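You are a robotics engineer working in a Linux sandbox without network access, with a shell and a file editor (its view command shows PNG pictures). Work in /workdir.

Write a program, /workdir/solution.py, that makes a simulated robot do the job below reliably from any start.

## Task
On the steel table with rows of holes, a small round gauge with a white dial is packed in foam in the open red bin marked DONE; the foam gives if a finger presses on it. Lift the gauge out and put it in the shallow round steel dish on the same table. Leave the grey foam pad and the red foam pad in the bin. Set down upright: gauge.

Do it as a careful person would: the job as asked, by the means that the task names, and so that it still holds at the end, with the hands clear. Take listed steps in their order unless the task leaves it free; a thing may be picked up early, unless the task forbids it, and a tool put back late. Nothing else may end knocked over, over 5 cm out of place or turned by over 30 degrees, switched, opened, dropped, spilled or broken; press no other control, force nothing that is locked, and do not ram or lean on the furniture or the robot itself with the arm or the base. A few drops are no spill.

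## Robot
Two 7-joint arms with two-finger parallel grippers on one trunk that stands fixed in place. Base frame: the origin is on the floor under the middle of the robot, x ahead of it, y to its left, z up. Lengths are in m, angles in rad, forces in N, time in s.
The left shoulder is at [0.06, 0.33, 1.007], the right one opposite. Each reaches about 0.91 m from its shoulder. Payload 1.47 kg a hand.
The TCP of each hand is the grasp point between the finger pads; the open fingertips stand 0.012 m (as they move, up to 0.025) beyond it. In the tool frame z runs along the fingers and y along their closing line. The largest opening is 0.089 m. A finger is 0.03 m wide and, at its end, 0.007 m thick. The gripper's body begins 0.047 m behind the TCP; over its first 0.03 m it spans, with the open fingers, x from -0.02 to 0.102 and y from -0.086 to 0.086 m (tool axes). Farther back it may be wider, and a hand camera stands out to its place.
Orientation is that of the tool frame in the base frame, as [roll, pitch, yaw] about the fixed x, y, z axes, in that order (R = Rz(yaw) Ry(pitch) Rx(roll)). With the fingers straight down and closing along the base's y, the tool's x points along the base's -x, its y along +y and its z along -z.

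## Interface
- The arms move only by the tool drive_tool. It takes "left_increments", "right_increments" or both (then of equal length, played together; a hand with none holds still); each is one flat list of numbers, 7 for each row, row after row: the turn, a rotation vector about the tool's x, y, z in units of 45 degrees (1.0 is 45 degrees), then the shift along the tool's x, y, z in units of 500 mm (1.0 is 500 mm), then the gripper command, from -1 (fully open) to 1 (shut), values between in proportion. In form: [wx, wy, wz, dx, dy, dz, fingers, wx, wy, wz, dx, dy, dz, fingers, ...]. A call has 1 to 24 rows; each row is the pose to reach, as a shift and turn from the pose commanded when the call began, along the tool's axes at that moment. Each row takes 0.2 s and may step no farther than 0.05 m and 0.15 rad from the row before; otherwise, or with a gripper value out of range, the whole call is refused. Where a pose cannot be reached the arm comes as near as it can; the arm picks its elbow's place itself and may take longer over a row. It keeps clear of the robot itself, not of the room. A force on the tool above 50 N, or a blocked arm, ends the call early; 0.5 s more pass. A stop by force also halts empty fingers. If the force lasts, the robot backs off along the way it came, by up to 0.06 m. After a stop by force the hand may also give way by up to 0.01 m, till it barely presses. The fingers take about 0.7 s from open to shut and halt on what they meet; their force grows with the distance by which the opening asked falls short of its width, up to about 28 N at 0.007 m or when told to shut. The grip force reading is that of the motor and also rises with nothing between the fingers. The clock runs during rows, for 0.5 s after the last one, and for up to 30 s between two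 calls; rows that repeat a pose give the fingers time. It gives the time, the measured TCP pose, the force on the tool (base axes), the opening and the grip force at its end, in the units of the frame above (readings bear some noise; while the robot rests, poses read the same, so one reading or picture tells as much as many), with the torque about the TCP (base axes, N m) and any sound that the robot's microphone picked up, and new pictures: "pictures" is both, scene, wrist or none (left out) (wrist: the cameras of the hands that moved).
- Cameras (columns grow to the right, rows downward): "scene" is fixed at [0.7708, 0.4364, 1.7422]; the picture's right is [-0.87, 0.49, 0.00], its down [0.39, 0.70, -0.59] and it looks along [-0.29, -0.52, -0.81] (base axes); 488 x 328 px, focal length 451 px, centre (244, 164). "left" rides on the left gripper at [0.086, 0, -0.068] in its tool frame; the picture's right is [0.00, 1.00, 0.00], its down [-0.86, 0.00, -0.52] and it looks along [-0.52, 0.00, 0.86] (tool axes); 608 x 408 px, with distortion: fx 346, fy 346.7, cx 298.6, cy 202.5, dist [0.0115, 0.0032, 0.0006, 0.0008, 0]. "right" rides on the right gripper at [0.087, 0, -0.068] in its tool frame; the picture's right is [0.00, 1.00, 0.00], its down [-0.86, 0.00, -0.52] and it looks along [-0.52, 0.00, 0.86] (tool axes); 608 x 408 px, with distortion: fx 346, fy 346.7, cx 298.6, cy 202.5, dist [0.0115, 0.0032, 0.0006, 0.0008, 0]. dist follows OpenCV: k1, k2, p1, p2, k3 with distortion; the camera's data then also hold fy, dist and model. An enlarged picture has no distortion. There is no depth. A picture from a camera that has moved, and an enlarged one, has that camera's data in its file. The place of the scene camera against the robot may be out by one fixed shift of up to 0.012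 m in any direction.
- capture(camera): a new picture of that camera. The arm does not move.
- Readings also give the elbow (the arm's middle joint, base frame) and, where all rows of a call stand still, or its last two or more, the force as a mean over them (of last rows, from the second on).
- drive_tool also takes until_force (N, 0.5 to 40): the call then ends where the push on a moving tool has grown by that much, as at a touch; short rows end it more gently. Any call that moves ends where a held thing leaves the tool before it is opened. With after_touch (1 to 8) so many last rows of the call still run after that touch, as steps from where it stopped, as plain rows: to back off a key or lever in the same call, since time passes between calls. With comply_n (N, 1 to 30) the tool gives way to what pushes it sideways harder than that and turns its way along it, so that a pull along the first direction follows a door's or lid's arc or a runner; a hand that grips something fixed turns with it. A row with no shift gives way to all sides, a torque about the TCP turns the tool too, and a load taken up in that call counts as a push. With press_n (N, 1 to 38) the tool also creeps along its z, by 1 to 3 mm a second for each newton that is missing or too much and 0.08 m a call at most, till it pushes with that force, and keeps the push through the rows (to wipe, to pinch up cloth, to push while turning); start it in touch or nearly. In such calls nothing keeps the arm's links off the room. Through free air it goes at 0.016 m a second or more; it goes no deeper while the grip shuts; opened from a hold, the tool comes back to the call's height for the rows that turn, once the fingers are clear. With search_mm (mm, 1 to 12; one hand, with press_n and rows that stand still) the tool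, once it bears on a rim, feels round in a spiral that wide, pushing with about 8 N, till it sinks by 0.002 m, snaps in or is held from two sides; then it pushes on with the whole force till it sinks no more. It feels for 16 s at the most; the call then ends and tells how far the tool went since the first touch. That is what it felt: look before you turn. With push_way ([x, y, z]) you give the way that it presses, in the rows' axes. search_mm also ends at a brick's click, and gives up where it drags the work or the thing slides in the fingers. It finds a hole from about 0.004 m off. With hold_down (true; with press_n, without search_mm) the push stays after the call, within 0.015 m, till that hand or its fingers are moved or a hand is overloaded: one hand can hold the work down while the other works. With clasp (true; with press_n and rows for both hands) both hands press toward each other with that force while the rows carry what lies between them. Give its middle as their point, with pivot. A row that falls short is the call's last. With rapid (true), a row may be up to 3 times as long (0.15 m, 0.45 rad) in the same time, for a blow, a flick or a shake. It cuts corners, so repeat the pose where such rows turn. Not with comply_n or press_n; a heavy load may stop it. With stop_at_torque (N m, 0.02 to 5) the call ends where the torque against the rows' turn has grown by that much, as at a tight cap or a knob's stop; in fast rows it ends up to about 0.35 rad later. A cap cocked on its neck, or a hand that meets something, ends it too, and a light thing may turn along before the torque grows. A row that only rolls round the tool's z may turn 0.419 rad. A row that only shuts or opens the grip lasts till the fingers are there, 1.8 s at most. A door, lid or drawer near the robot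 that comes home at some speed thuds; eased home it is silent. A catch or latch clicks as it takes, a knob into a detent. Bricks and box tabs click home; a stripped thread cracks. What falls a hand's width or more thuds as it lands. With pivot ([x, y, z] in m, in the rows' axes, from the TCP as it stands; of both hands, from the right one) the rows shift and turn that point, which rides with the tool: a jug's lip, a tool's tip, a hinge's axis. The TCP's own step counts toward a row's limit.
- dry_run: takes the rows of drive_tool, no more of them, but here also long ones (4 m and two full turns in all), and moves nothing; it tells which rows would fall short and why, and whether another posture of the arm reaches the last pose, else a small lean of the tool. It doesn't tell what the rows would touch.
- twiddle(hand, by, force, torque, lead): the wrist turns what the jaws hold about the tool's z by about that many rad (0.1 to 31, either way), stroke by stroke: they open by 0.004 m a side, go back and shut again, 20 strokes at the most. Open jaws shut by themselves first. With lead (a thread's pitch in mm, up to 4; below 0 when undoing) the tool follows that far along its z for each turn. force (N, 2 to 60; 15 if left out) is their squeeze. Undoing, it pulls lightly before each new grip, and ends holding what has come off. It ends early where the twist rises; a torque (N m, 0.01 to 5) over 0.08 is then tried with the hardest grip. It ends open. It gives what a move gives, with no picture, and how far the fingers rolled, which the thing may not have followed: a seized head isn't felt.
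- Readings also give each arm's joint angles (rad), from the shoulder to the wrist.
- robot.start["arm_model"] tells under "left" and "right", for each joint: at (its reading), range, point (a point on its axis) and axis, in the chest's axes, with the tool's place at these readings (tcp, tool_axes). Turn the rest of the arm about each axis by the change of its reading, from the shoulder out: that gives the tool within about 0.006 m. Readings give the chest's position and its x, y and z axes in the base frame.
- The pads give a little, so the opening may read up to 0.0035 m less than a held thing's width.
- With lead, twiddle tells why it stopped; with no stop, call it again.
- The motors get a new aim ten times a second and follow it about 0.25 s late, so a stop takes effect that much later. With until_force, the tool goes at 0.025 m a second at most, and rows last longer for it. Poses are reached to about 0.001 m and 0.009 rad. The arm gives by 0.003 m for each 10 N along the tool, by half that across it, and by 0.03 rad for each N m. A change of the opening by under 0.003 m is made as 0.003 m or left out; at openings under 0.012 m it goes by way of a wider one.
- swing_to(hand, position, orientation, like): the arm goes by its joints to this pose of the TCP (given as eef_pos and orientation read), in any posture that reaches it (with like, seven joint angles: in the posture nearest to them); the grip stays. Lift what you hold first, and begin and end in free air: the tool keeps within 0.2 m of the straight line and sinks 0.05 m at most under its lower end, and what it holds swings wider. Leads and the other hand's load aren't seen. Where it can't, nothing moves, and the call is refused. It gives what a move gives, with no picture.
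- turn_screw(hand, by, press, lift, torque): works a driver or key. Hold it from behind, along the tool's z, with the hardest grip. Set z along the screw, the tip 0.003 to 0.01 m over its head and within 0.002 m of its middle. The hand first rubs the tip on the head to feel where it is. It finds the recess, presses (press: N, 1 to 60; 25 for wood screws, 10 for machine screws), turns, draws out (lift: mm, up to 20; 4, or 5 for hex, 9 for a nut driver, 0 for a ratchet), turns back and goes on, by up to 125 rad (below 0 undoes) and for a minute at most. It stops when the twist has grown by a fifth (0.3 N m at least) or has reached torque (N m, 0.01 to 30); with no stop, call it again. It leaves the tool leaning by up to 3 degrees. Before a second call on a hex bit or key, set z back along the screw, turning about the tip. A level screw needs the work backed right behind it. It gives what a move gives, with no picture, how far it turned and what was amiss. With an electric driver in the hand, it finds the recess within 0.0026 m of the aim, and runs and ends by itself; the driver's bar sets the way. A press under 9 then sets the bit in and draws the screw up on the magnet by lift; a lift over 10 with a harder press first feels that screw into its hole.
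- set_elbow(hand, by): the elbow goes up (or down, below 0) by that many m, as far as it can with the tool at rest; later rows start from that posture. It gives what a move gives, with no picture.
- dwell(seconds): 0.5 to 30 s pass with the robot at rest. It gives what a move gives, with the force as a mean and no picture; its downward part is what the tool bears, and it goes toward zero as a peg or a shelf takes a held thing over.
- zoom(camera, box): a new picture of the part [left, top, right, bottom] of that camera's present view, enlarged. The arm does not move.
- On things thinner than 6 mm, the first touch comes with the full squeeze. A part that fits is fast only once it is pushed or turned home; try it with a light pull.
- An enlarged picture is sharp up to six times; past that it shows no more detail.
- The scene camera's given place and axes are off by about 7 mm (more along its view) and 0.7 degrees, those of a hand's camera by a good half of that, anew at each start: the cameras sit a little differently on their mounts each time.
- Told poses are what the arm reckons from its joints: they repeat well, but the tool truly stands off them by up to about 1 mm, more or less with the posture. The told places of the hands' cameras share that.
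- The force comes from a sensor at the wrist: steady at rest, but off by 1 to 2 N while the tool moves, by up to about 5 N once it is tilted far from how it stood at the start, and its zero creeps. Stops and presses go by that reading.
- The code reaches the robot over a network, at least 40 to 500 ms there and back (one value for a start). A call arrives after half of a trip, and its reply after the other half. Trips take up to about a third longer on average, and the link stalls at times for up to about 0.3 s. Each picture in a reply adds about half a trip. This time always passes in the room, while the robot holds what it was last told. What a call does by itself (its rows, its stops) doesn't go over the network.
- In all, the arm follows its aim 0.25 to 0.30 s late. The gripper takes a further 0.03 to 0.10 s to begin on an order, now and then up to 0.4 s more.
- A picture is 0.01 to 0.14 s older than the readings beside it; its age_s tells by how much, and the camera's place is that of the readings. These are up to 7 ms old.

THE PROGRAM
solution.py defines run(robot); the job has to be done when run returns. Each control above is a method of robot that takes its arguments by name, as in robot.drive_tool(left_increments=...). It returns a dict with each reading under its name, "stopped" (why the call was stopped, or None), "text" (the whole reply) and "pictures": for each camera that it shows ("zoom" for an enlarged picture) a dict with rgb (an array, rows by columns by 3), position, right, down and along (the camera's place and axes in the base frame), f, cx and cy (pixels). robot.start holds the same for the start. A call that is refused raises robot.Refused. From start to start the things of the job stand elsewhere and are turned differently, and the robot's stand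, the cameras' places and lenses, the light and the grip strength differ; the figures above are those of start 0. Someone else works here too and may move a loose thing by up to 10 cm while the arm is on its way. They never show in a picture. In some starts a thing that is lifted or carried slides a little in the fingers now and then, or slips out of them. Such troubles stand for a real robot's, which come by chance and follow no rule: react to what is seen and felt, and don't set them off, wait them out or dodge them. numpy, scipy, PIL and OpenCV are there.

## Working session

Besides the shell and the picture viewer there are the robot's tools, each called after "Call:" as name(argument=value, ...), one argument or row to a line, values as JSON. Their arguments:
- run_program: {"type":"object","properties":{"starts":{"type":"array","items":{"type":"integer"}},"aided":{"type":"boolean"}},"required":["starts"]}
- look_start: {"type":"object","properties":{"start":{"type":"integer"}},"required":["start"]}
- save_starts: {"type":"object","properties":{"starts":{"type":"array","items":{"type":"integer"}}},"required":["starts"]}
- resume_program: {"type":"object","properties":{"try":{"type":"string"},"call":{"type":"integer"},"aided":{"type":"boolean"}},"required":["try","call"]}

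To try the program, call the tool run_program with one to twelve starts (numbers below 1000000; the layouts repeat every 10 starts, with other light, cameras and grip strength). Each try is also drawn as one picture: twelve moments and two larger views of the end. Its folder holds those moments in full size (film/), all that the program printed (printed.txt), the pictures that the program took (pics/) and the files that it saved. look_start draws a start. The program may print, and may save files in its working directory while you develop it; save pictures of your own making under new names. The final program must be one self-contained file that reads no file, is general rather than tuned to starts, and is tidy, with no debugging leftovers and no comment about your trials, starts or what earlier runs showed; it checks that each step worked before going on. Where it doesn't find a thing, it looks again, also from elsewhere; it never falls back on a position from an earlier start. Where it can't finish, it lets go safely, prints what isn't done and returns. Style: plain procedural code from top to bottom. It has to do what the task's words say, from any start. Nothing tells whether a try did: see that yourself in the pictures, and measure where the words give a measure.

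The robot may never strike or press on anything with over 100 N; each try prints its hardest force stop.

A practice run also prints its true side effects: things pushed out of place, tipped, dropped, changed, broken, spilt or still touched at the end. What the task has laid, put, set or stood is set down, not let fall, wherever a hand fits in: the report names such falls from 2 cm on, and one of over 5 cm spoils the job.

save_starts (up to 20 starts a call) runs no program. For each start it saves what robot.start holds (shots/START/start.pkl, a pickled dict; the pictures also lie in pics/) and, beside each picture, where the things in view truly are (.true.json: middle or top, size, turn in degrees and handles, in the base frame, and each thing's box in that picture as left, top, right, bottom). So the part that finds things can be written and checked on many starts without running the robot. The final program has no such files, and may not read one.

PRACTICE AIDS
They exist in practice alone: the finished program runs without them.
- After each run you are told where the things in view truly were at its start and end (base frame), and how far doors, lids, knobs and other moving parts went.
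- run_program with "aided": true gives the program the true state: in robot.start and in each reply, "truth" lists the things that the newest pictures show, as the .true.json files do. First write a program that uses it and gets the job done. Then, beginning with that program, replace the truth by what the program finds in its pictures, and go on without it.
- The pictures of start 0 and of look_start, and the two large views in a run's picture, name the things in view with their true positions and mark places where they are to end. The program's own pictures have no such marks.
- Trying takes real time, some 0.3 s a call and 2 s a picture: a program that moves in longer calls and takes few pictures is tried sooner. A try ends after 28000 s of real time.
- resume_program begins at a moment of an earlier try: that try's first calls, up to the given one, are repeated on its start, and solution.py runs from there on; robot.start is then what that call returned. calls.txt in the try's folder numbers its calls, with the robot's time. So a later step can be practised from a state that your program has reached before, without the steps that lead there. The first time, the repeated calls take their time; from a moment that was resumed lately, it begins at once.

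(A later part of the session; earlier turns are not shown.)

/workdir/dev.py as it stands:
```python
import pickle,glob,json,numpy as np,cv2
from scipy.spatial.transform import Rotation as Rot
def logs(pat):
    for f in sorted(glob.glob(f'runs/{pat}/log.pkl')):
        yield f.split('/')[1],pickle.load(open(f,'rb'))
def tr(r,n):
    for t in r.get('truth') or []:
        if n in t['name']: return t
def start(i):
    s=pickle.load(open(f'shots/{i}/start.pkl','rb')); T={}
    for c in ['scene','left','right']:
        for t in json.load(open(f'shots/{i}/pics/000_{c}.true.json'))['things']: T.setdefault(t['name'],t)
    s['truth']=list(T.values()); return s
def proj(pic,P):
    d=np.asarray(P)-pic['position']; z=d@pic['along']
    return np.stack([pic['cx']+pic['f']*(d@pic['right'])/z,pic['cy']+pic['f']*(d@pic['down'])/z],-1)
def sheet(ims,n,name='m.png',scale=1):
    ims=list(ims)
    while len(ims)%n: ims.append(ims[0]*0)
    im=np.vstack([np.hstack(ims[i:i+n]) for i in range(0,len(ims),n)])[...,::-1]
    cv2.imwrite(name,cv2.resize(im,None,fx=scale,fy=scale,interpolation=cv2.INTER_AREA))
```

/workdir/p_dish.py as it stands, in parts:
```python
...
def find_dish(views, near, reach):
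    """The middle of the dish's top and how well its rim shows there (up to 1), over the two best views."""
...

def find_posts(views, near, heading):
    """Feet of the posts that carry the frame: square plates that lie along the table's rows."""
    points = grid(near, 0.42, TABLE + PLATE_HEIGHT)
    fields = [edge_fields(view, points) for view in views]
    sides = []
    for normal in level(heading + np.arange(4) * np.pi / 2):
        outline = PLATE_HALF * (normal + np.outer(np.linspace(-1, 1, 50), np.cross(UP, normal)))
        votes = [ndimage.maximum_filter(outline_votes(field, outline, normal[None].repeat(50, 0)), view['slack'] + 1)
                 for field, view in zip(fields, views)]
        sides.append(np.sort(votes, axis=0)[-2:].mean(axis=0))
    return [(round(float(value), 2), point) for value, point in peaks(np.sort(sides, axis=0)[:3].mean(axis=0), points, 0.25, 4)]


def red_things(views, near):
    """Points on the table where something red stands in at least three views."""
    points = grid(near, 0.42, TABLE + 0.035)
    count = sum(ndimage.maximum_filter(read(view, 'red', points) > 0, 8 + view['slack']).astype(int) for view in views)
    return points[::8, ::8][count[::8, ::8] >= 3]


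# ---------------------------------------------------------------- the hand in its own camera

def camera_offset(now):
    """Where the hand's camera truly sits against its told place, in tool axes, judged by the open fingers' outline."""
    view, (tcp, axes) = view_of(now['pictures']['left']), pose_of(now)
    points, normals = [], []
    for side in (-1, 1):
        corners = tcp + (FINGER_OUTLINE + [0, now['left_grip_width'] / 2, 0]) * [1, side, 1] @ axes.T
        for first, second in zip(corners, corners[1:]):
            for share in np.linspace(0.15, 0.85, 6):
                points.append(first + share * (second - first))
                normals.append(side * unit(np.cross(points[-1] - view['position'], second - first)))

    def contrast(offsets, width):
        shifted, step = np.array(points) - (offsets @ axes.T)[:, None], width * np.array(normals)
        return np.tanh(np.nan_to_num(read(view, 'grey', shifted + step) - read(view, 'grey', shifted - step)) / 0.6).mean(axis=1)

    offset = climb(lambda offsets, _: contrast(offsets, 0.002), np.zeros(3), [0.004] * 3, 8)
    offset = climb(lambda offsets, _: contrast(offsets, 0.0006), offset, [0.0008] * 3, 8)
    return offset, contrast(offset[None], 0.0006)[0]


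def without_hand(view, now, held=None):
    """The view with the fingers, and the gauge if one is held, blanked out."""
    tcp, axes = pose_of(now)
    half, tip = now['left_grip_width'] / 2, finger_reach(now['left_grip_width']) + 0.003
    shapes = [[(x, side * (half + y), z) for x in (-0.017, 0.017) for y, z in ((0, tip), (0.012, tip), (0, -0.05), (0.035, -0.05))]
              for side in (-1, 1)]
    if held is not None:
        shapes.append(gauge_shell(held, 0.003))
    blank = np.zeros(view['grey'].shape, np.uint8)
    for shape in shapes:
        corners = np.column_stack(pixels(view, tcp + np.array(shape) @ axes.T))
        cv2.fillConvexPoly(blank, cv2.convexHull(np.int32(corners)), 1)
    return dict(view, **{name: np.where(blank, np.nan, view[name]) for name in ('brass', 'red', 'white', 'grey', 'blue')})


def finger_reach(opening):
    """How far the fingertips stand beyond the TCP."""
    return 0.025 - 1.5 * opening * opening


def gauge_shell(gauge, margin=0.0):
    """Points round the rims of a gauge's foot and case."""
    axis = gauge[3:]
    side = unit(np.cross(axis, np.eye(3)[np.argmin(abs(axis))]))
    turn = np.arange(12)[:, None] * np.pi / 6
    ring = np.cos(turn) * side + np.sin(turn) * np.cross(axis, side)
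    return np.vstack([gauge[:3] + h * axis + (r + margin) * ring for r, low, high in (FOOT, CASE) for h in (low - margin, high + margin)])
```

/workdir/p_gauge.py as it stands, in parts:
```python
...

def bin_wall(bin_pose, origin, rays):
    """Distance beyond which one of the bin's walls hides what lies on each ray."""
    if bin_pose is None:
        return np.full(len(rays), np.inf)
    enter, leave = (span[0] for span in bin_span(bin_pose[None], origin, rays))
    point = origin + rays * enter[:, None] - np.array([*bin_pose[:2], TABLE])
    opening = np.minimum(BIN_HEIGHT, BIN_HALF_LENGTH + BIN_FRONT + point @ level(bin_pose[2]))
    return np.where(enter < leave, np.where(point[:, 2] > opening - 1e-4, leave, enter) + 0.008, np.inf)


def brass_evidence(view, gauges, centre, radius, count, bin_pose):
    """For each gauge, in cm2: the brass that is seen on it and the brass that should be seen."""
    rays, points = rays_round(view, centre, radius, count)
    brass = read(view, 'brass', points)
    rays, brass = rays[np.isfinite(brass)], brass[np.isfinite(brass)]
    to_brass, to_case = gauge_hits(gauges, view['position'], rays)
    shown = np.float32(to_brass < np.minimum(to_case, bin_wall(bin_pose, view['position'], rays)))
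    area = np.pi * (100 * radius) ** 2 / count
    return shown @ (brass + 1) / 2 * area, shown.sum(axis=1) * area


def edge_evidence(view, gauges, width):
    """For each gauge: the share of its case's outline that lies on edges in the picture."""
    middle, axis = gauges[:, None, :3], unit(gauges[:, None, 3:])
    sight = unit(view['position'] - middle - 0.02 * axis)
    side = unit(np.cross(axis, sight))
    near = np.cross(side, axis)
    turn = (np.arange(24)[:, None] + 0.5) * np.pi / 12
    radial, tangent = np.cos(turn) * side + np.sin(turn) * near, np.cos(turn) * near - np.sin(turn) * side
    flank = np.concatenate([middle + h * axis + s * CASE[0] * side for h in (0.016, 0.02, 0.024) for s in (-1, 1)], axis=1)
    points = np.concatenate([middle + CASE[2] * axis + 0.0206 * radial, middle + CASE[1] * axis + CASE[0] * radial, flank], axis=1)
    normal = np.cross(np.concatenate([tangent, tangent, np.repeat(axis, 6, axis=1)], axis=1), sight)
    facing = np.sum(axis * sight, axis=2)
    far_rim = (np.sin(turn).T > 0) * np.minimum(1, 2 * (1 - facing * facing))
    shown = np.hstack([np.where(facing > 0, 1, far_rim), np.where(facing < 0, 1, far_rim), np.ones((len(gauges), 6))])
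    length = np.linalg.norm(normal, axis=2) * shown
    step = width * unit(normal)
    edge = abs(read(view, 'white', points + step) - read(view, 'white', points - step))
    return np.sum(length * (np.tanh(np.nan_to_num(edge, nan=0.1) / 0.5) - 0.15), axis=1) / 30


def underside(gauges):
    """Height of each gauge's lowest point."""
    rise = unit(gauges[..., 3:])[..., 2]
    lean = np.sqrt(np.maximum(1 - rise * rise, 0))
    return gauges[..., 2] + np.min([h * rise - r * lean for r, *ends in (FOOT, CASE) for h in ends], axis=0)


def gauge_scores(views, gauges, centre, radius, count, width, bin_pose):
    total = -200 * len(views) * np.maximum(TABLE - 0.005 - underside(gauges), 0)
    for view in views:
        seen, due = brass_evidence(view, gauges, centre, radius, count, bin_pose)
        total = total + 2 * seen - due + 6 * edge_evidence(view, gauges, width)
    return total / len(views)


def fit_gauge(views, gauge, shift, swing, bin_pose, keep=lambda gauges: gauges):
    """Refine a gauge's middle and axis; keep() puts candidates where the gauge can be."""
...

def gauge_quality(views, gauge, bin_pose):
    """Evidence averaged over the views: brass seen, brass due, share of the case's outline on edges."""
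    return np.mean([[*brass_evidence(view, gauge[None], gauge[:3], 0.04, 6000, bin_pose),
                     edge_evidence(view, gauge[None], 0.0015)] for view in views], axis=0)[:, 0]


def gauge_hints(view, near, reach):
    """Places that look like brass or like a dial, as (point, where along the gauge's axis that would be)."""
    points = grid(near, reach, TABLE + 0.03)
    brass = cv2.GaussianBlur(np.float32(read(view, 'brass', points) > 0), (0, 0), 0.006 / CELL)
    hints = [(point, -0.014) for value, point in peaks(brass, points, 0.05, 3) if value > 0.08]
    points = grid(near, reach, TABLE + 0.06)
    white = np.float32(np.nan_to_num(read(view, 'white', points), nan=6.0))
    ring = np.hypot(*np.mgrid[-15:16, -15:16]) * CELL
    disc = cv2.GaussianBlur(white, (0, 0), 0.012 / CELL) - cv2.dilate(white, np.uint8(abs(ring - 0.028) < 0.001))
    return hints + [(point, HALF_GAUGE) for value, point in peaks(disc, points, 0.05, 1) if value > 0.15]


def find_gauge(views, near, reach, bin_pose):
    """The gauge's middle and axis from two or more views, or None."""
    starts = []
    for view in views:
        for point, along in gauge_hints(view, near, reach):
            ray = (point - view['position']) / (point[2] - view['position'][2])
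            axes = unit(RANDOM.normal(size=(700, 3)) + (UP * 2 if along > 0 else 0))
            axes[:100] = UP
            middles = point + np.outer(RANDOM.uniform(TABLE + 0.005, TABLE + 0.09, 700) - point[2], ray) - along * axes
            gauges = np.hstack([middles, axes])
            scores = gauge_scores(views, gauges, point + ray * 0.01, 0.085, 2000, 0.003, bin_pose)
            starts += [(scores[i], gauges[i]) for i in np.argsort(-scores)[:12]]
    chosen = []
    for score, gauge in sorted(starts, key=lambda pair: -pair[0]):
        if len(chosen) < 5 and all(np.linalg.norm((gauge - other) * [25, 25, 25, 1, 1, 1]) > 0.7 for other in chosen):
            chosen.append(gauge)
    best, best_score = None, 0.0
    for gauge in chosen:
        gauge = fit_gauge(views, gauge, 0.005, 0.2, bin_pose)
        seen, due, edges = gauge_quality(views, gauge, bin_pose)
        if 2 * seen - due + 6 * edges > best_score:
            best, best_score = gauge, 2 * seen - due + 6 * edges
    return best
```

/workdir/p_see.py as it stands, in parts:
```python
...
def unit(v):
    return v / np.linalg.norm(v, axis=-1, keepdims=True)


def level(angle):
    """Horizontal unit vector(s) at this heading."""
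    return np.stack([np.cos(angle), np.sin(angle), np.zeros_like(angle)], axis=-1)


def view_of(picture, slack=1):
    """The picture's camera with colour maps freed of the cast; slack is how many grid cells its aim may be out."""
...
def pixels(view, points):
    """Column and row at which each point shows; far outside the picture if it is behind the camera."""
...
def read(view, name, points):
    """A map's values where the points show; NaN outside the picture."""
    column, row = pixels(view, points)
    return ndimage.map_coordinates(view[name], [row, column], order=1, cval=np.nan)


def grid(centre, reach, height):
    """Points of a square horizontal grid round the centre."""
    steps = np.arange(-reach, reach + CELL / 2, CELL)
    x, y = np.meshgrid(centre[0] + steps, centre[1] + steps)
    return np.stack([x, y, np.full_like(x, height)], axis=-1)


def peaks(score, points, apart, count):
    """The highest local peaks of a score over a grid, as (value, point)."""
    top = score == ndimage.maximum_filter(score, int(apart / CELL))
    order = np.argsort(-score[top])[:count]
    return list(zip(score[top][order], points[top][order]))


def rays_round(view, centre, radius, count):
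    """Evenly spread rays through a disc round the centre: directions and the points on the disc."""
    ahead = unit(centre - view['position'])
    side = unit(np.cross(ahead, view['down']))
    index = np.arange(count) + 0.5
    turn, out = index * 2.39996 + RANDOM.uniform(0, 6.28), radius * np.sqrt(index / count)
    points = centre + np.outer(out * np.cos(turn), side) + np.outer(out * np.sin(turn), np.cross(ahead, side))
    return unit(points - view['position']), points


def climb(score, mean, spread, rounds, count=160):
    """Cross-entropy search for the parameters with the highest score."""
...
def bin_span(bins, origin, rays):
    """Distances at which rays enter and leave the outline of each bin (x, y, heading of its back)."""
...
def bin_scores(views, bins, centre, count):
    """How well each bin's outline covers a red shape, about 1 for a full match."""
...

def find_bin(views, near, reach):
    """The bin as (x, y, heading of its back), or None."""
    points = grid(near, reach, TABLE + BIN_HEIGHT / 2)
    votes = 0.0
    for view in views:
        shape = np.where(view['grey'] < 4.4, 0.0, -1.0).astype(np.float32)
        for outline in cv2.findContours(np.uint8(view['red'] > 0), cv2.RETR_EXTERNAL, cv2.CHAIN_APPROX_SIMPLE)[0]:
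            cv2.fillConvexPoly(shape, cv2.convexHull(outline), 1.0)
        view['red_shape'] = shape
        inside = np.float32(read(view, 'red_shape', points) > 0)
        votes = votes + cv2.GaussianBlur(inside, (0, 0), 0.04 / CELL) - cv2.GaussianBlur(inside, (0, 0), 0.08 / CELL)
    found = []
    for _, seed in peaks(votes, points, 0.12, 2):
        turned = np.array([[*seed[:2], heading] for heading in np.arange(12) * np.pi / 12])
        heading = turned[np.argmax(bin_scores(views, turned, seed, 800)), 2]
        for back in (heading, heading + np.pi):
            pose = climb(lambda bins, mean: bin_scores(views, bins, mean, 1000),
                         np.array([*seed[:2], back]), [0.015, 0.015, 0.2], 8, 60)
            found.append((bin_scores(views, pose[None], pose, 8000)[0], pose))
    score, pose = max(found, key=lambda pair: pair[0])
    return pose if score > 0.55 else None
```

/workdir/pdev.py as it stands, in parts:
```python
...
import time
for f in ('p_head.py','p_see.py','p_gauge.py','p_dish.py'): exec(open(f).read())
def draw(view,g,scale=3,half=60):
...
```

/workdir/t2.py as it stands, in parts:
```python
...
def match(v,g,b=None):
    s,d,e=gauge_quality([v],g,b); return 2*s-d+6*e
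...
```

```bash
cd /workdir; python - <<'E'
s=open('p_gauge.py').read()
s=s.replace("""    edge = abs(read(view, 'white', points + step) - read(view, 'white', points - step))
""","""    edge = read(view, 'white', points + step) - read(view, 'white', points - step)
    dial = (facing > 0) & (np.arange(edge.shape[1]) < len(turn))
    edge = np.where(dial, np.maximum(edge, 0), abs(edge))
""")
open('p_gauge.py','w').write(s)
E
python t2.py
```

```text
006_start0 | 23 f-0.1 z0.1 t 1.5/0 m 8.2 | 23 f-0.6 z0.7 t 0.2/0 m 8.6 | 23 f-0.7 z1.1 t 0.3/0 m 8.5 | final [ 1.   0.3 -1.8] 1 6.3
006_start1 | 52 f-0.9 z2.3 t -0.3/2 m 7.1 | 51 f0.1 z0.6 t 4.7/6 m 7.4 | 51 f-1.1 z1.4 t 7.1/9 m 7.3 | final [ 2.3 -1.2 -2.7] 1 5.9
006_start2 | 107 f8.6 z82.2 t -42.7/0 m 1.1
006_start3 | 24 f-0.9 z0.1 t -0.0/0 m 8.3 | 24 f1.0 z-0.5 t 0.3/0 m 8.7 | 23 f0.2 z-0.7 t 0.1/0 m 8.9 | final [-0.3 -1.2 -1.2] 1 5.8
006_start4 | 132 f8.3 z91.3 t -38.4/0 m 0.9
006_start5 | 116 f11.0 z15.8 t -49.3/0 m 2.7
006_start6 | 23 f-0.1 z-0.6 t 0.4/1 m 8.5 | 23 f-2.0 z0.5 t -1.7/1 m 8.3 | 23 f-0.8 z0.6 t 0.6/1 m 9.1 | final [-0.6  0.2 -0.4] 2 7.2
006_start7 | 30 f0.6 z-0.5 t 0.1/0 m 8.3 | 30 f-0.2 z-0.1 t 0.6/0 m 8.0 | 30 f-1.8 z1.0 t -0.9/1 m 7.8 | final [ 3.8 -0.7 -5.2] 0 5.7
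006_start8 | 43 f-2.4 z1.6 t -0.9/1 m 7.2 | 43 f1.1 z-0.7 t 0.1/1 m 7.5 | 44 f-1.0 z1.0 t 0.5/1 m 7.8 | final [ 2.7  0.  -3.9] 1 5.8
006_start9 | 23 f-0.9 z0.4 t 0.3/1 m 8.3 | 121 f48.3 z89.8 t -39.9/9 m 1.0
008_start0 | 23 f0.6 z0.6 t 1.9/1 m 8.3 | 24 f-0.9 z1.4 t 0.3/0 m 8.6 | 23 f-0.5 z1.0 t 0.5/1 m 8.5 | final [ 0.8  0.4 -1.5] 1 6.3
008_start1 | 23 f-1.4 z1.3 t -0.4/1 m 8.6 | 23 f-1.2 z0.7 t -0.6/1 m 8.9 | 22 f-0.2 z-0.1 t 0.2/0 m 9.1 | final [ 0.2 -1.1 -0.9] 1 6.2
008_start5 | 24 f-1.5 z1.4 t -0.4/0 m 8.4 | 23 f-1.3 z0.5 t -0.3/0 m 8.2 | 24 f-1.3 z1.1 t -0.2/0 m 8.2 | final [-0.3  0.4 -0.9] 1 6.5
008_start8 | 23 f-1.4 z0.5 t 0.7/1 m 8.4 | 23 f-1.3 z0.7 t 0.3/1 m 8.8 | 22 f-0.9 z0.7 t -0.1/1 m 8.6 | final [-1.   0.8 -0.5] 0 6.6
008_start9 | 23 f-1.9 z0.7 t 0.5/0 m 8.5 | 23 f-0.7 z1.3 t -0.5/0 m 8.6 | 27 f-3.1 z1.9 t -0.5/0 m 7.6 | final [-1.4 -0.6 -0.2] 2 6.9
```

```bash
cd /workdir; cat > p_head.py <<'E'
"""Lift the gauge out of its foam in the red bin and stand it upright in the steel dish, with the left arm.

A gauge is six numbers: its middle and the unit axis from foot to dial, in the base frame or, as `held`,
in tool axes. A pose is (TCP, matrix of the tool's axes). `arm` keeps the robot and its last reply,
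`world` what has been found on the table.
"""
import cv2
import numpy as np
from scipy import ndimage
from scipy.spatial import cKDTree
from scipy.spatial.transform import Rotation

# Sizes of the things, in m.
TABLE = 0.90
BIN_HALF_LENGTH, BIN_HALF_WIDTH, BIN_HEIGHT, BIN_FRONT, BIN_FLOOR = 0.085, 0.0525, 0.075, 0.042, 0.004
FOAM_GAP, GREY_FOAM, RED_FOAM = 0.026, 0.039, 0.026
DISH_RADIUS, DISH_HEIGHT = 0.072, 0.028
PLATE_HALF, PLATE_HEIGHT, POST_HEIGHT = 0.05, 0.008, 0.18
# The gauge as cylinders (radius, from, to) along its axis, counted from its middle.
FOOT, STEM, CASE = (0.0129, -0.029, -0.019), (0.0065, -0.019, 0.012), (0.022, 0.012, 0.028)
DIAL_RADIUS, HALF_GAUGE = 0.0206, 0.029

# The robot.
SHOULDER = np.array([0.06, 0.33, 1.007])
CAMERA = np.array([0.086, 0.0, -0.068])
FINGERS_DOWN = np.diag([-1.0, 1.0, -1.0])
WIDEST = 0.0887
# Corners of an open finger as its camera sees it, in tool axes, with y counted from the pad's face.
FINGER_OUTLINE = np.array([[0.014, 0.0095, 0.002], [0.014, 0.0095, 0.014], [0.014, 0.001, 0.013],
                           [-0.0153, 0.001, 0.0123], [-0.0153, 0.001, -0.012]])

UP = np.array([0.0, 0.0, 1.0])
CELL = 0.002                        # spacing of the search grids
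CLEAR = TABLE + BIN_HEIGHT + 0.01   # the hand travels above this height
LEAN = np.radians(22)               # the hand leans back by this much, away from the frame behind the dish
RANDOM = np.random.default_rng(0)
E
python - <<'E'
s=open('p_see.py').read()
a=s.index('def peaks('); b=s.index('def rays_round')
s=s[:a]+'''def peaks(score, points, apart, count):
    """The highest places of a score over a grid that lie apart from each other, as (value, point)."""
    found = []
    for _ in range(count):
        top = np.unravel_index(np.argmax(score), score.shape)
        found.append((score[top], points[top]))
        score = np.where(np.linalg.norm(points - points[top], axis=2) < apart, -np.inf, score)
    return found


'''+s[b:]
a=s.index('def find_bin(')
s=s[:a]+'''def find_bin(views, near, reach, last=None):
    """The bin as (x, y, heading of its back); the last such pose unless the views show a clearly better one."""
    points = grid(near, reach, TABLE + BIN_HEIGHT / 2)
    votes = 0.0
    for view in views:
        shape = np.where(view['grey'] > 4.4, -1.0, 0.0).astype(np.float32)
        for outline in cv2.findContours(np.uint8(view['red'] > 0), cv2.RETR_EXTERNAL, cv2.CHAIN_APPROX_SIMPLE)[0]:
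            cv2.fillConvexPoly(shape, cv2.convexHull(outline), 1.0)
        view['red_shape'] = shape
        inside = np.float32(read(view, 'red_shape', points) > 0)
        votes = votes + cv2.GaussianBlur(inside, (0, 0), 0.04 / CELL) - cv2.GaussianBlur(inside, (0, 0), 0.08 / CELL)
    best, best_score = last, 0.55
    if last is not None:
        best_score = max(0.75, bin_scores(views, last[None], last, 8000)[0] + 0.02)
    for _, seed in peaks(votes, points, 0.12, 2):
        turned = np.array([[*seed[:2], heading] for heading in np.arange(12) * np.pi / 12])
        heading = turned[np.argmax(bin_scores(views, turned, seed, 800)), 2]
        for back in (heading, heading + np.pi):
            pose = climb(lambda bins, mean: bin_scores(views, bins, mean, 1000),
                         np.array([*seed[:2], back]), [0.015, 0.015, 0.2], 10, 80)
            score = bin_scores(views, pose[None], pose, 8000)[0]
            if score > best_score:
                best, best_score = pose, score
    return best


def bin_places(bin_pose, points):
    """For each point: how far it lies toward the bin's back, and how far outside its walls (below 0: inside)."""
    offset = points - np.array([*bin_pose[:2], TABLE])
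    back, aside = offset @ level(bin_pose[2]), offset @ level(bin_pose[2] + np.pi / 2)
    return back, np.maximum(abs(back) - BIN_HALF_LENGTH, abs(aside) - BIN_HALF_WIDTH)


def bin_rim(back):
    """Height of the bin's rim, which slopes down to the front."""
    return TABLE + np.clip(BIN_HALF_LENGTH + BIN_FRONT + back, BIN_FRONT, BIN_HEIGHT)


def bin_wall(bin_pose, origin, rays):
    """Distance beyond which one of the bin's walls hides what lies on each ray."""
    if bin_pose is None:
        return np.full(len(rays), np.inf)
    enter, leave = (span[0] for span in bin_span(bin_pose[None], origin, rays))
    points = origin + rays * enter[:, None]
    from_above = points[:, 2] > bin_rim(bin_places(bin_pose, points)[0]) - 1e-4
    return np.where(enter < leave, np.where(from_above, leave, enter) + 0.008, np.inf)
'''
open('p_see.py','w').write(s)

s=open('p_gauge.py').read()
a=s.index('def bin_wall('); b=s.index('def brass_evidence')
s=s[:a]+s[b:]
s=s.replace('0.0206 * radial','DIAL_RADIUS * radial')
a=s.index('def gauge_quality'); b=s.index('def gauge_hints')
s=s[:a]+'''def match(view, gauge, bin_pose=None):
    """How well a view bears out this gauge: under 2 where there is none, 4 to 9 for one in plain sight."""
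    return gauge_scores([view], gauge[None], gauge[:3], 0.04, 6000, 0.0015, bin_pose)[0]


'''+s[b:]
a=s.index('    best, best_score = None, 0.0')
s=s[:a]+'''    fits = [fit_gauge(views, gauge, 0.005, 0.2, bin_pose) for gauge in chosen]
    return max(fits, key=lambda gauge: sum(match(view, gauge, bin_pose) for view in views), default=None)


def settled(gauge):
    """The gauge as it must rest: a nearly upright one stands straight, and a low one touches what it is on."""
    gauge = gauge.copy()
    if abs(gauge[5]) > np.cos(np.radians(13)):
        case = gauge[:3] + 0.02 * gauge[3:]
        gauge[3:] = UP * np.sign(gauge[5])
        gauge[:3] = case - 0.02 * gauge[3:]
    gauge[2] += max(TABLE - underside(gauge), 0)
    return gauge
'''
s=s.replace("def gauge_scores(views, gauges, centre, radius, count, width, bin_pose):\n",'def gauge_scores(views, gauges, centre, radius, count, width, bin_pose):\n    """How well the views bear out each gauge, by its brass and by the outline of its case."""\n')
s=s.replace("the share of its case's outline that lies on edges in the picture","how much of its case's outline lies on edges in the picture (up to about 0.8)")
open('p_gauge.py','w').write(s)

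s=open('p_dish.py').read()
s=s.replace("def find_posts(views, near, heading):","def find_posts(views, near, bin_pose):").replace("level(heading + np.arange(4)","level(bin_pose[2] + np.arange(4)")
s=s.replace("""    return [(round(float(value), 2), point) for value, point in peaks(np.sort(sides, axis=0)[:3].mean(axis=0), points, 0.25, 4)]
""","""    score = np.sort(sides, axis=0)[:3].mean(axis=0) * (bin_places(bin_pose, points)[1] > 0.08)
    return [point for value, point in peaks(score, points, 0.25, 2) if value > 0.34]
""")
a=s.index('def red_things'); b=s.index('# ---------------------------------------------------------------- the hand in')
s=s[:a]+'''def red_things(view, near, bin_pose):
    """Places on the table where something red other than the bin shows."""
    points = grid(near, 0.42, TABLE + 0.035)
    points = points[::4, ::4][ndimage.maximum_filter(read(view, 'red', points) > 0, 4)[::4, ::4]]
    beside_bin = bin_places(bin_pose, points)[1] > 0.07
    return points[beside_bin, :2]


'''+s[b:]
s=s.replace("def camera_offset(now):","def camera_offset(view, now):").replace("    view, (tcp, axes) = view_of(now['pictures']['left']), pose_of(now)\n","    tcp, axes = pose_of(now)\n")
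s=s.replace('''def finger_reach(opening):''','''def pose_of(now):
    return np.array(now['left_eef_pos']), Rotation.from_euler('xyz', now['left_orientation']).as_matrix()


def to_base(pose, held):
    return np.concatenate([pose[0] + pose[1] @ held[:3], pose[1] @ held[3:]])


def to_tool(pose, gauge):
    return np.concatenate([(gauge[:3] - pose[0]) @ pose[1], gauge[3:] @ pose[1]])


def finger_reach(opening):''')
open('p_dish.py','w').write(s)
E
cat > p_plan.py <<'E'


# ---------------------------------------------------------------- room for the hand

def hand_points(opening):
    """Points on the outside of the hand and wrist, in tool axes."""
    half, tip = opening / 2, finger_reach(opening)
    knuckle = 0.054 + 0.72 * half
    finger = [(half, tip), (half + 0.0095, tip), (half + 0.0105, tip / 2), (half + 0.011, 0), (half + 0.014, -0.01),
              (half + 0.016, -0.02), (half + 0.023, -0.03), (half + 0.03, -0.04), (knuckle, -0.058), (knuckle, -0.08)]
    camera = [(0.103, -0.057), (0.115, -0.078), (0.085, -0.068), (0.068, -0.079), (0.1, -0.1)]
    return np.array([(x, side * y, z) for side in (-1, 1) for y, z in finger for x in (-0.015, 0.015)]
                    + [(x, y, z) for x in (-0.03, 0.03) for y in (-0.05, 0, 0.05) for z in (-0.065, -0.14)]
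                    + [(-0.058, y, z) for y in (-0.016, 0.016) for z in (-0.085, -0.135)]
                    + [(x, y, z) for y in (-0.021, 0.021) for x, z in camera]
                    + [(*(0.055 * level(turn))[:2], z) for turn in np.arange(8) * np.pi / 4 for z in (-0.17, -0.29)])


def frame_room(world, points):
    """How far each point may still go toward the frame; low down there is room under it, between the posts."""
    allowed = 1.5 * np.maximum(TABLE + POST_HEIGHT - points[..., 2], 0)
    for post in world['posts']:
        allowed = np.minimum(allowed, 2 * np.maximum(abs((points - post) @ world['left']) - 0.028, 0))
    return allowed - 0.03 - (points - world['frame']) @ world['ahead']


def side_room(world, points):
    """How far each point may still go to the right: the hand keeps to its own side of the work."""
    return points @ world['left'] - world['right_limit']


def clearance(world, points, in_bin):
    """Least distance of each set of points from the table and all that stands on it, the foam apart."""
    height = points[..., 2]
    back, outside = bin_places(world['bin'], points)
    room = [height - TABLE - BIN_FLOOR * in_bin, frame_room(world, points) + 0.005, side_room(world, points),
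            np.maximum(-outside - 0.003 if in_bin else outside, height - bin_rim(back))]
    for centre, radius, top in [(world['dish'], DISH_RADIUS, DISH_HEIGHT)] + [(post, 0.062, 0.014) for post in world['posts']]:
        room.append(np.maximum(np.linalg.norm((points - centre)[..., :2], axis=-1) - radius, height - TABLE - top))
    red = height - TABLE - 0.07
    low = red < 0.03
    if len(world['red']):
        red[low] = np.maximum(red[low], cKDTree(world['red']).query(points[low][:, :2], distance_upper_bound=0.06)[0] - 0.02)
        room.append(red)
    return np.min(room, axis=(0, -1))


def foam_dent(world, points):
    """How deep each set of points would press into the foam."""
    back, outside = bin_places(world['bin'], points)
    top = TABLE + np.where(back > 0, GREY_FOAM, RED_FOAM)
    return np.max((top - points[..., 2]) * ((outside < -0.01) & (abs(back) > FOAM_GAP)), axis=-1, initial=0)


def swing_and_twist(tcp, axes):
    """The tool's lean as a rotation vector, and its turn about the upright, counted from the wrist's near stop."""
    turn = Rotation.from_matrix(axes @ FINGERS_DOWN)
    quaternion = turn.as_quat()
    twist = 2 * np.arctan2(quaternion[..., 2], quaternion[..., 3])
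    swing = (turn * Rotation.from_rotvec(-np.multiply.outer(twist, UP))).as_rotvec()
    return swing, (twist - bearing(tcp) + 0.55) % (2 * np.pi) - 0.55


def bearing(point):
    """Heading from the shoulder to a point."""
    return np.arctan2(point[..., 1] - SHOULDER[1], point[..., 0] - SHOULDER[0])


def between(first, second, count):
    """Poses from one to the other, turning the way round that the wrist allows."""
    (swing0, twist0), (swing1, twist1) = swing_and_twist(*first), swing_and_twist(*second)
    poses = []
    for share in np.linspace(0, 1, count + 1):
        tcp = first[0] + share * (second[0] - first[0])
        twist = Rotation.from_rotvec((bearing(tcp) + twist0 + share * (twist1 - twist0)) * UP)
        poses.append((tcp, (Rotation.from_rotvec(swing0 + share * (swing1 - swing0)) * twist).as_matrix() @ FINGERS_DOWN))
    return poses


def kept_clear(world, pose, points, floor):
    """The pose, shifted as needed to keep these points of the hand above the floor height and off the frame."""
    tcp, axes = pose
    around = points @ axes.T
    tcp = tcp + UP * max(floor - (tcp + around)[:, 2].min(), 0)
    tcp = tcp + world['left'] * max(-side_room(world, tcp + around).min(), 0)
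    return tcp - world['ahead'] * max(-frame_room(world, tcp + around).min(), 0), axes


def way_out(axes):
    """The shift that takes open fingers up and back off the gauge, in their own plane."""
    rise = unit(UP - axes[..., 2:, 1] * axes[..., 1])
    return 0.1 * unit(rise - axes[..., 2])


# ---------------------------------------------------------------- choosing grips and places

def grips():
    """Ways to hold the gauge, as (width, list of held): across the case, across the foot, and end to end."""
    def across(along, degrees):
        return [[aside + along * np.sin(slant), 0, beyond + along * np.cos(slant), -np.sin(slant), 0, -np.cos(slant)]
                for slant in LEAN + np.radians(degrees) for beyond in (0, 0.005, 0.01) for aside in (0, -0.006, 0.006)]
    ends = [[0, 0, beyond, 0, side, 0] for side in (-1, 1) for beyond in (0.005, 0.011)]
    return [(2 * CASE[0], np.array(across(0.02, np.arange(-126, 85, 6)))),
            (2 * FOOT[0], np.array(across(-0.024, np.arange(48, 270, 12)))),
            (2 * HALF_GAUGE, np.array(ends, float))]


def basis(axis, hint):
    side = unit(np.cross(axis, hint))
    return np.stack([axis, side, np.cross(axis, side)], axis=-1)


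def postures(world, gauge, helds, width):
    """Poses of the open hand that have room with the gauge there, the best for each held: (cost, pose, held)."""
    rolls = Rotation.from_rotvec(np.outer(np.arange(36) * np.pi / 18, [1, 0, 0])).as_matrix()
    outer = basis(gauge[3:], UP + 0.001 * level(world['bin'][2])) @ rolls
    inner = basis(helds[:, 3:], np.cross([0, 1, 0], helds[:, 3:]) + [0.001, 0, 0])
    axes = np.einsum('rij,hkj->hrik', outer, inner).reshape(-1, 3, 3)
    which = np.repeat(np.arange(len(helds)), len(rolls))
    tcp = gauge[:3] - np.einsum('nij,nj->ni', axes, helds[which, :3])
    lean = np.arccos(np.clip(-axes[:, 2, 2], -1, 1))
    twist = swing_and_twist(tcp, axes)[1]
    wrist_underside = tcp[:, 2] + 0.247 * np.cos(lean) - 0.125 * np.sin(lean)
    usable = (wrist_underside > CLEAR) & (twist > -0.3) & (twist < 5.4)
    if not usable.any():
        return []
    tcp, axes, which, lean, twist = tcp[usable], axes[usable], which[usable], lean[usable], twist[usable]

    points = tcp[:, None] + hand_points(width + 0.014) @ axes.transpose(0, 2, 1)
    in_bin = bin_places(world['bin'], gauge[:3])[1] < 0
    out = way_out(axes)[:, None]
    room = np.min([clearance(world, points + shift, in_bin) for shift in (0, 0.03 * UP, 0.3 * out, 0.6 * out, out)], axis=0)
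    dent = foam_dent(world, points)
    cost = (60 * np.maximum(0.014 - room, 0) + 10 * dent + 60 * np.maximum(dent - 0.012, 0)
            + 1.5 * np.maximum(lean - 0.45, 0) ** 2 + 0.5 * abs(axes[:, 2, 1])
            + 0.12 * abs(twist) + 4 * np.minimum(twist, 0) ** 2)
    for failed in world['failed']:
        cost += 0.8 * ((np.linalg.norm(tcp - failed[0], axis=1) < 0.02) & (np.sum(axes * failed[1], axis=(1, 2)) > 2.9))
    best = {}
    for i in np.argsort(cost):
        if room[i] > 0.002 and dent[i] < 0.022:
            best.setdefault(which[i], (cost[i], (tcp[i], axes[i]), helds[which[i]]))
    return list(best.values())


def standing(point):
    """A gauge that stands upright on this point."""
    return np.concatenate([point + HALF_GAUGE * UP, UP])


def dish_places(world):
    """Where the gauge may stand in the dish, as (cost, gauge): in the middle unless the frame is in the way."""
    return [(25 * back, standing(world['dish'] - back * world['ahead'])) for back in (0, 0.015, 0.03)]


def table_places(world):
    """Where a gauge in an awkward grip can be stood or laid on the bare table, to be taken anew."""
    known = np.array([[*world['bin'][:2], TABLE], world['dish'], *world['posts']])
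    spots = RANDOM.dirichlet(np.full(len(known), 0.7), 300) @ known + 0.04 * RANDOM.uniform(-1, 1, (300, 1)) * world['left']
    spots[:, 2] = TABLE
    red = cKDTree(world['red']).query(spots[:, :2])[0] if len(world['red']) else np.ones(len(spots))
    room = np.min([bin_places(world['bin'], spots)[1], np.linalg.norm(spots - world['dish'], axis=1) - DISH_RADIUS + 0.02,
                   (world['frame'] - spots) @ world['ahead'] - 0.05, red - 0.02], axis=0)
    places = []
    for _, spot in peaks(room[None], spots[None], 0.05, 3):
        places.append((0.0, standing(spot)))
        for way in (world['left'], -world['ahead'], unit(world['left'] - world['ahead']), unit(world['left'] + world['ahead'])):
            lying = np.concatenate([spot, unit(way + 0.21 * UP)])
            lying[2] += TABLE - underside(lying)
            places.append((0.6, lying))
    return places


def placings(world, places, helds, width):
    """Ways to set a held gauge on one of the places, cheapest first: (cost, pose, held, place)."""
    options = [(cost + extra, pose, held, place)
               for extra, place in places for cost, pose, held in postures(world, place, helds, width)]
    return sorted(options, key=lambda option: option[0])


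def plan_pick(arm, world, gauge):
    """A grip on the gauge from which it can go to the dish, or else to the table: (pose, held, width, to_dish)."""
    takes = [(width, postures(world, gauge, helds, width)) for width, helds in grips()]
    for to_dish in (True, False):
        plans = []
        for width, options in takes[:1] if to_dish else takes:
            found = {held.tobytes(): (cost + grip_cost(held, width), pose) for cost, pose, held in options}
            helds = sorted((held for _, _, held in options), key=lambda held: found[held.tobytes()][0])
            if helds:
                places = dish_places(world) if to_dish else table_places(world)
                for cost, put, held, _ in placings(world, places, np.array(helds[:400 if to_dish else 40]), width):
                    take_cost, take = found[held.tobytes()]
                    plans.append((cost + take_cost, take, put, held, width))
        refused = []
        for _, take, put, held, width in sorted(plans, key=lambda plan: plan[0]):
            if len(refused) < 10 and all(np.sum(take[1] * a) + np.sum(put[1] * b) < 5.95 for a, b in refused):
                if in_reach(arm, [(take[0] + way_out(take[1]), take[1]), take, (take[0] + 0.1 * UP, take[1]),
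                                  (put[0] + 0.08 * UP, put[1]), put]):
                    return take, held, width, to_dish
                refused.append((take[1], put[1]))
        if gauge[5] > 0.99:
            break
    return None


def grip_offset(held, width):
    """Where the gripped part of the gauge lies from the TCP, in tool axes."""
    along = 0.02 if width == 2 * CASE[0] else -0.024 if width == 2 * FOOT[0] else 0.0
    return held[:3] + along * held[3:]


def grip_cost(held, width):
    """Best is the case between the middles of the pads, with the hand leaning back a little."""
    slant = np.arctan2(-held[3], -held[5])
    return 25 * np.linalg.norm(grip_offset(held, width)) + (0.6 * min(abs(slant - LEAN), 0.6) if width == 2 * CASE[0] else 0.6)
E
cat > p_run.py <<'E'


# ---------------------------------------------------------------- moving

def rows_from(start, poses, opening):
    rows = []
    for tcp, axes in poses:
        rows += [*Rotation.from_matrix(start[1].T @ axes).as_rotvec() / (np.pi / 4),
                 *(tcp - start[0]) @ start[1] / 0.5, np.clip(1 - 2 * opening / WIDEST, -1, 1)]
    return [float(number) for number in rows]


def in_reach(arm, poses):
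    """Whether the arm can go through these poses in turn."""
    start = pose_of(arm['now'])
    path = [pose for first, second in zip([start] + poses, poses) for pose in between(first, second, 4)[1:]]
    try:
        reply = arm['robot'].dry_run(left_increments=rows_from(start, path, arm['opening']))
    except arm['robot'].Refused:
        return False
    return 'fall short' not in reply['text']


def angle_between(first, second):
    return Rotation.from_matrix(first[1].T @ second[1]).magnitude()


def drive(arm, poses, step, picture=False, **guard):
    """Go through the poses with so many m a row; False if the move was stopped."""
    start = pose_of(arm['now'])
    path = []
    for first, second in zip([start] + poses, poses):
        count = max(np.linalg.norm(second[0] - first[0]) / step, angle_between(first, second) / 0.12, 1)
        path += between(first, second, int(np.ceil(count)))[1:]
    while path:
        part, path = path[:22], path[22:]
        options = dict(guard, pictures='wrist') if picture and not path else guard
        arm['now'] = arm['robot'].drive_tool(left_increments=rows_from(start, part, arm['opening']), **options)
        if arm['now']['stopped'] or np.linalg.norm(pose_of(arm['now'])[0] - part[-1][0]) > 0.01:
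            return False
        start = pose_of(arm['now'])
    return True


def travel(arm, world, goal, held=None):
    """Go to a pose over the things on the table and clear of the frame; False if the hand did not get there."""
    points, floor, step = hand_points(max(arm['opening'], arm['now']['left_grip_width'])), CLEAR, 0.03
    if held is not None:
        points, floor, step = np.vstack([points, gauge_shell(held)]), CLEAR + 0.015, 0.02
    start = pose_of(arm['now'])
    turn = abs(swing_and_twist(*goal)[1] - swing_and_twist(*start)[1])
    count = max(np.linalg.norm(goal[0] - start[0]) / step, max(turn, angle_between(start, goal)) / 0.11, 1)
    path = [kept_clear(world, pose, points, floor) for pose in between(start, goal, int(np.ceil(count * 1.1)))]
    return drive(arm, path, step, picture=True) and angle_between(pose_of(arm['now']), path[-1]) < 0.06


def set_fingers(arm, opening):
    arm['opening'] = opening
    pose = pose_of(arm['now'])
    arm['now'] = arm['robot'].drive_tool(left_increments=rows_from(pose, [pose], opening))


def back_off(arm, width):
    """Let go and take the fingers away from the gauge."""
    set_fingers(arm, width + 0.018)
    tcp, axes = pose_of(arm['now'])
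    drive(arm, [(tcp + way_out(axes), axes)], 0.01, picture=True)


# ---------------------------------------------------------------- looking

def hand_view(arm):
    """What the hand's camera shows now, from where that camera truly sits."""
    now = arm['now']
    pictures = now.get('pictures') or {}
    view = view_of(pictures['left'] if 'left' in pictures else arm['robot'].capture(camera='left')['pictures']['left'])
    if arm['offset_fit'] < 0.8 and now['left_grip_width'] > WIDEST - 0.002:
        offset, fit = camera_offset(view, now)
        if fit > arm['offset_fit']:
            arm['offset'], arm['offset_fit'] = offset, fit
    return dict(view, position=view['position'] + pose_of(now)[1] @ arm['offset'])


def other_views(arm):
    """What the scene camera and the right hand's camera show now."""
    pictures = arm['now'].get('pictures') or {}
    return [view_of(pictures[name] if name in pictures else arm['robot'].capture(camera=name)['pictures'][name], slack)
            for name, slack in (('scene', 13), ('right', 7))]


def viewpoint(target, heading, slant, distance):
    """The pose in which the camera has the target just above its picture's middle, clear of the fingers."""
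    axes = Rotation.from_euler('yz', [0.45 - slant, heading]).as_matrix() @ FINGERS_DOWN
    return target + distance * (np.cos(slant) * UP - np.sin(slant) * level(heading)) - axes @ CAMERA, axes


def look_from(arm, world, pose):
    arm['opening'] = WIDEST
    travel(arm, world, pose)
    return without_hand(hand_view(arm), arm['now'])


def set_frame(world, posts):
    """The frame stands along the line of its posts; without them it is taken to be right behind the dish."""
    ahead = level(bearing(world['dish']))
    world.update(posts=posts, frame=world['dish'] + 0.04 * ahead, ahead=ahead)
    if len(posts) == 2:
        normal = unit(np.cross(UP, posts[1] - posts[0]))
        if abs(normal @ ahead) > 0.5:
            world.update(frame=posts[0], ahead=normal * np.sign(normal @ ahead))
    world['left'] = np.cross(UP, world['ahead'])
    world['right_limit'] = min(world['bin'][:2] @ world['left'][:2], world['dish'] @ world['left']) - 0.15


def survey(arm):
    """Find the bin, the dish, the frame and the other things on the table; None if bin or dish is missing."""
    tcp, axes = pose_of(arm['now'])
    near = tcp + 0.2 * level(0.0)
    views = other_views(arm) + [without_hand(hand_view(arm), arm['now'])]
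    for turn in (-0.4, 0.4, None):
        bin_pose = find_bin(views[:2] + views[-1:], near, 0.4)
        if bin_pose is None:
            bin_pose = find_bin(views[-1:], near, 0.4)
        dish, rim = find_dish(views, near, 0.45)
        if bin_pose is not None and rim > 0.42:
            break
        if turn is None:
            return None
        drive(arm, [(tcp, Rotation.from_euler('yz', [-0.25, turn]).as_matrix() @ axes)], 0.03, picture=True)
        views.append(without_hand(hand_view(arm), arm['now']))
    world = {'bin': bin_pose, 'dish': dish, 'failed': []}
    set_frame(world, [])
    for turn in (0.1, 0.5):
        views.append(look_from(arm, world, viewpoint(dish, bearing(dish) + turn, 0.75, 0.46)))
        posts = find_posts(views, dish, bin_pose)
        if len(posts) == 2:
            break
    update_dish(world, views[-1])
    set_frame(world, posts)
    world['red'] = red_things(views[-1], dish, bin_pose)
    return world


def update_dish(world, view):
    """Follow the dish if the view shows it well; False if the view does not bear out where it is thought to be."""
    here, rim_here = find_dish([view], world['dish'], 0.008)
    there, rim_there = find_dish([view], world['dish'], 0.13)
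    if rim_there > max(0.4, rim_here + 0.1):
        world['dish'] = there
    elif rim_here > 0.4:
        world['dish'] = here
    return max(rim_here, rim_there - 0.15) > 0.25


def look_for_dish(arm, world, held=None):
    """Step back and look for the dish afresh."""
    pose = viewpoint(world['dish'], bearing(world['dish']) + 0.1, 0.65, 0.4)
    travel(arm, world, pose, held)
    return update_dish(world, without_hand(hand_view(arm), arm['now'], held))


def two_viewpoints(world, target, used):
    """Two poses with a free sight of the target from different sides, other than those used before."""
    probes = target + [[0, 0, -0.012]] + 0.016 * level(np.arange(6) * np.pi / 3)
    points, options = hand_points(WIDEST), []
    for twist in np.arange(0.1, 5.3, 0.25):
        for slant in (0.2, 0.35, 0.5, 0.7, 0.9):
            for distance in (0.22, 0.3):
                pose = viewpoint(target, bearing(target) + twist, slant, distance)
                camera = pose[0] + pose[1] @ CAMERA
                if np.linalg.norm(kept_clear(world, pose, points, CLEAR)[0] - pose[0]) < 0.005:
                    hidden = bin_wall(world['bin'], camera, unit(probes - camera)) < np.linalg.norm(probes - camera, axis=1)
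                    again = sum(np.linalg.norm(camera - other) < 0.06 for other in used)
                    cost = 0.2 * twist + 3 * hidden.mean() + 1.5 * abs(slant - 0.5) + 4 * distance + 0.7 * again
                    options.append((cost, pose, unit(camera - target)))
    if not options:
        return []
    first = min(options, key=lambda option: option[0])
    second = min(options, key=lambda option: option[0] + 4 * abs(np.linalg.norm(option[2] - first[2]) - 0.5))
    return [second[1], first[1]]


def locate_gauge(arm, world, guess):
    """Look for the gauge, first at the guess, then wherever brass shows, then all round the bin; None if not found."""
    middle = np.array([*world['bin'][:2], TABLE + 0.025])
    toward_dish = (world['dish'] - middle) * [1, 1, 0]
    targets, used = [guess], []
    rounds = [middle, middle + 0.5 * toward_dish, middle + toward_dish + 0.025 * UP]
    rounds += [middle + left * world['left'] + ahead * world['ahead'] for left, ahead in ((0, 0.14), (0.2, 0), (0, -0.1))]
    for turn in range(12):
        target = (targets or rounds or [guess + 0]).pop(0)
        views = [look_from(arm, world, pose) for pose in two_viewpoints(world, target, used)]
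        if not views:
            continue
        used += [view['position'] for view in views]
        world['bin'] = find_bin(views, world['bin'], 0.15, world['bin'])
        gauge = find_gauge(views, target, 0.25, world['bin'])
        if gauge is not None:
            matches = [match(view, gauge, world['bin']) for view in views]
            DEBUG('seen', gauge, matches)
            if min(matches) > 2.5 and np.mean(matches) > 3.5:
                return settled(gauge)
            if max(matches) > 1.5 and turn % 3 != 2:
                targets.insert(0, np.array([*gauge[:2], np.clip(gauge[2], TABLE + 0.02, TABLE + 0.06)]))
                continue
        if not targets and turn < 6:
            hints = [point for view in views + other_views(arm) for point, along in gauge_hints(view, middle, 0.4) if along < 0]
            targets = sorted(hints, key=lambda point: np.linalg.norm(point - guess))[:1]
    return None


def gauge_in_hand(arm, held, width):
    """Where the gauge now sits between the fingers, or None if it is gone."""
    now = arm['now']
    if 'left the tool' in (now['stopped'] or '') or now['left_grip_width'] < 0.4 * width:
        return None
    pose, view = pose_of(now), hand_view(arm)
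    expected, closing = to_base(pose, held), pose[1][:, 1]

    def between_pads(gauges):
        offsets = (gauges - expected).reshape(-1, 2, 3)
        return expected + (offsets - (offsets @ closing)[..., None] * closing).reshape(-1, 6)

    fits = np.array([fit_gauge([view], expected - [0, 0, sunk, 0, 0, 0], 0.005, 0.12, None, between_pads)
                     for sunk in (0, 0.014, 0.028)])
    gauge = fits[np.argmax(gauge_scores([view], fits, expected[:3] - 0.01 * UP, 0.065, 12000, 0.001, None))]
    DEBUG('held', gauge, match(view, gauge))
    return to_tool(pose, gauge) if match(view, gauge) > 3 else held


def gauge_near(arm, world, gauge):
    """The gauge as the hand's camera now shows it close to where it is thought to be, or None."""
    view = without_hand(hand_view(arm), arm['now'])
    seen = fit_gauge([view], gauge, 0.003, 0.08, world['bin'])
    aside = np.cross(seen[:3] + 0.02 * seen[3:] - gauge[:3] - 0.02 * gauge[3:], unit(view['position'] - gauge[:3]))
    DEBUG('near', seen, (match(view, seen, world['bin']), np.linalg.norm(aside)))
    return seen if match(view, seen, world['bin']) > 2.5 and np.linalg.norm(aside) < 0.006 else None


def stands_in_dish(world, gauge):
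    return (gauge[5] > np.cos(np.radians(10)) and np.linalg.norm((gauge[:3] - world['dish'])[:2]) < DISH_RADIUS - 0.025
            and TABLE + 0.005 < underside(gauge) < TABLE + DISH_HEIGHT + 0.015)


# ---------------------------------------------------------------- the job

def take(arm, world, gauge, pose, held, width, recheck):
    """Grip the gauge and lift it clear of the bin; how it is then held, or None."""
    tcp, axes = pose
    arm['opening'] = width + 0.014
    if not travel(arm, world, (tcp + way_out(axes), axes)):
        world['failed'].append(pose)
        return None
    if recheck and gauge_near(arm, world, gauge) is None:
        print('The gauge is not where it was.')
        return None
    drive(arm, [(tcp + 0.7 * way_out(axes), axes), pose], 0.01, until_force=10)
    if np.linalg.norm(pose_of(arm['now'])[0] - tcp) < 0.008:
        set_fingers(arm, 0.0)
    if arm['opening'] > 0 or abs(arm['now']['left_grip_width'] - width) > 0.007:
        print('The fingers did not close on the gauge.')
        world['failed'].append(pose)
        back_off(arm, width)
        return None
    start = pose_of(arm['now'])
    held = np.array([*to_tool(start, gauge)[:3] * [1, 0, 1], *held[3:]])
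    points = np.vstack([hand_points(width), gauge_shell(held)])
    rises = np.linspace(0, CLEAR + 0.02 - underside(gauge), 11)[1:]
    drive(arm, [kept_clear(world, (start[0] + rise * UP, start[1]), points, TABLE) for rise in rises], 0.0125, picture=True)
    return still_held(arm, held, width)


def still_held(arm, held, width):
    """How the gauge is held now; if it has slipped out, note where, open the fingers and give None."""
    arm['lost_at'] = to_base(pose_of(arm['now']), held)[:3]
    held = gauge_in_hand(arm, held, width)
    if held is None:
        print('The gauge slipped out of the fingers.')
        arm['robot'].dwell(seconds=0.5)
        set_fingers(arm, width + 0.014)
    return held


def lower(arm, depth):
    """Lower the hand slowly until it touches; whether it did."""
    tcp, axes = pose_of(arm['now'])
    drive(arm, [(tcp - depth * UP, axes)], 0.002, picture=True, until_force=2.5)
    return bool(arm['now']['stopped'])


def set_down(arm, world, held, width, places):
    """Carry the gauge to one of the places, or to the dish if there are none, and let go once it rests there.

    Gives the gauge as it was left, or None if it was lost or could not be set down."""
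    for _ in range(6):
        options = placings(world, places or dish_places(world), held[None], width)
        option = next((option for option in options[:4] if in_reach(arm, [(option[1][0] + 0.08 * UP, option[1][1]), option[1]])), None)
        if option is None:
            if places:
                break
            places = table_places(world)
            continue
        _, (tcp, axes), before, place = option
        dish = world['dish']
        short = 0.0 if places else 0.06
        travel(arm, world, (tcp + 0.07 * UP - short * level(bearing(tcp)), axes), held)
        held = still_held(arm, held, width)
        if held is None:
            return None
        if not places:
            view = without_hand(hand_view(arm), arm['now'], held)
            if -view['along'][2] > 0.4 and not update_dish(world, view):
                look_for_dish(arm, world, held)
        if np.linalg.norm(world['dish'] - dish) > 0.01 or np.linalg.norm(held[3:] - before[3:]) > 0.07:
            continue
        tcp = place[:3] + (world['dish'] - dish) - axes @ held[:3]
        drive(arm, [(tcp + 0.04 * UP, axes), (tcp + 0.015 * UP, axes)], 0.01, until_force=4)
        for _ in range(3):
            touched = 'left the tool' in (arm['now']['stopped'] or '') or lower(arm, pose_of(arm['now'])[0][2] - tcp[2] + 0.015)
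            held = still_held(arm, held, width)
            if held is None:
                return None
            gauge = to_base(pose_of(arm['now']), held)
            gap = underside(gauge) - underside(place)
            DEBUG('touch', gauge, (touched, gap))
            if touched and gap < 0.005 and gauge[3:] @ place[3:] > np.cos(np.radians(9)):
                back_off(arm, width)
                return gauge
            if not touched or gap < 0.005:
                break
    put_down_here(arm, width)
    return None


def put_down_here(arm, width):
    """Let go safely: lower the gauge until it rests on something, then open."""
    for _ in range(2):
        lower(arm, pose_of(arm['now'])[0][2] - TABLE - 0.02)
    back_off(arm, width)


def do_job(arm):
    """Gives what is left undone, or None."""
    world = survey(arm)
    if world is None:
        return 'the red bin or the steel dish was not found, so the gauge was not moved'
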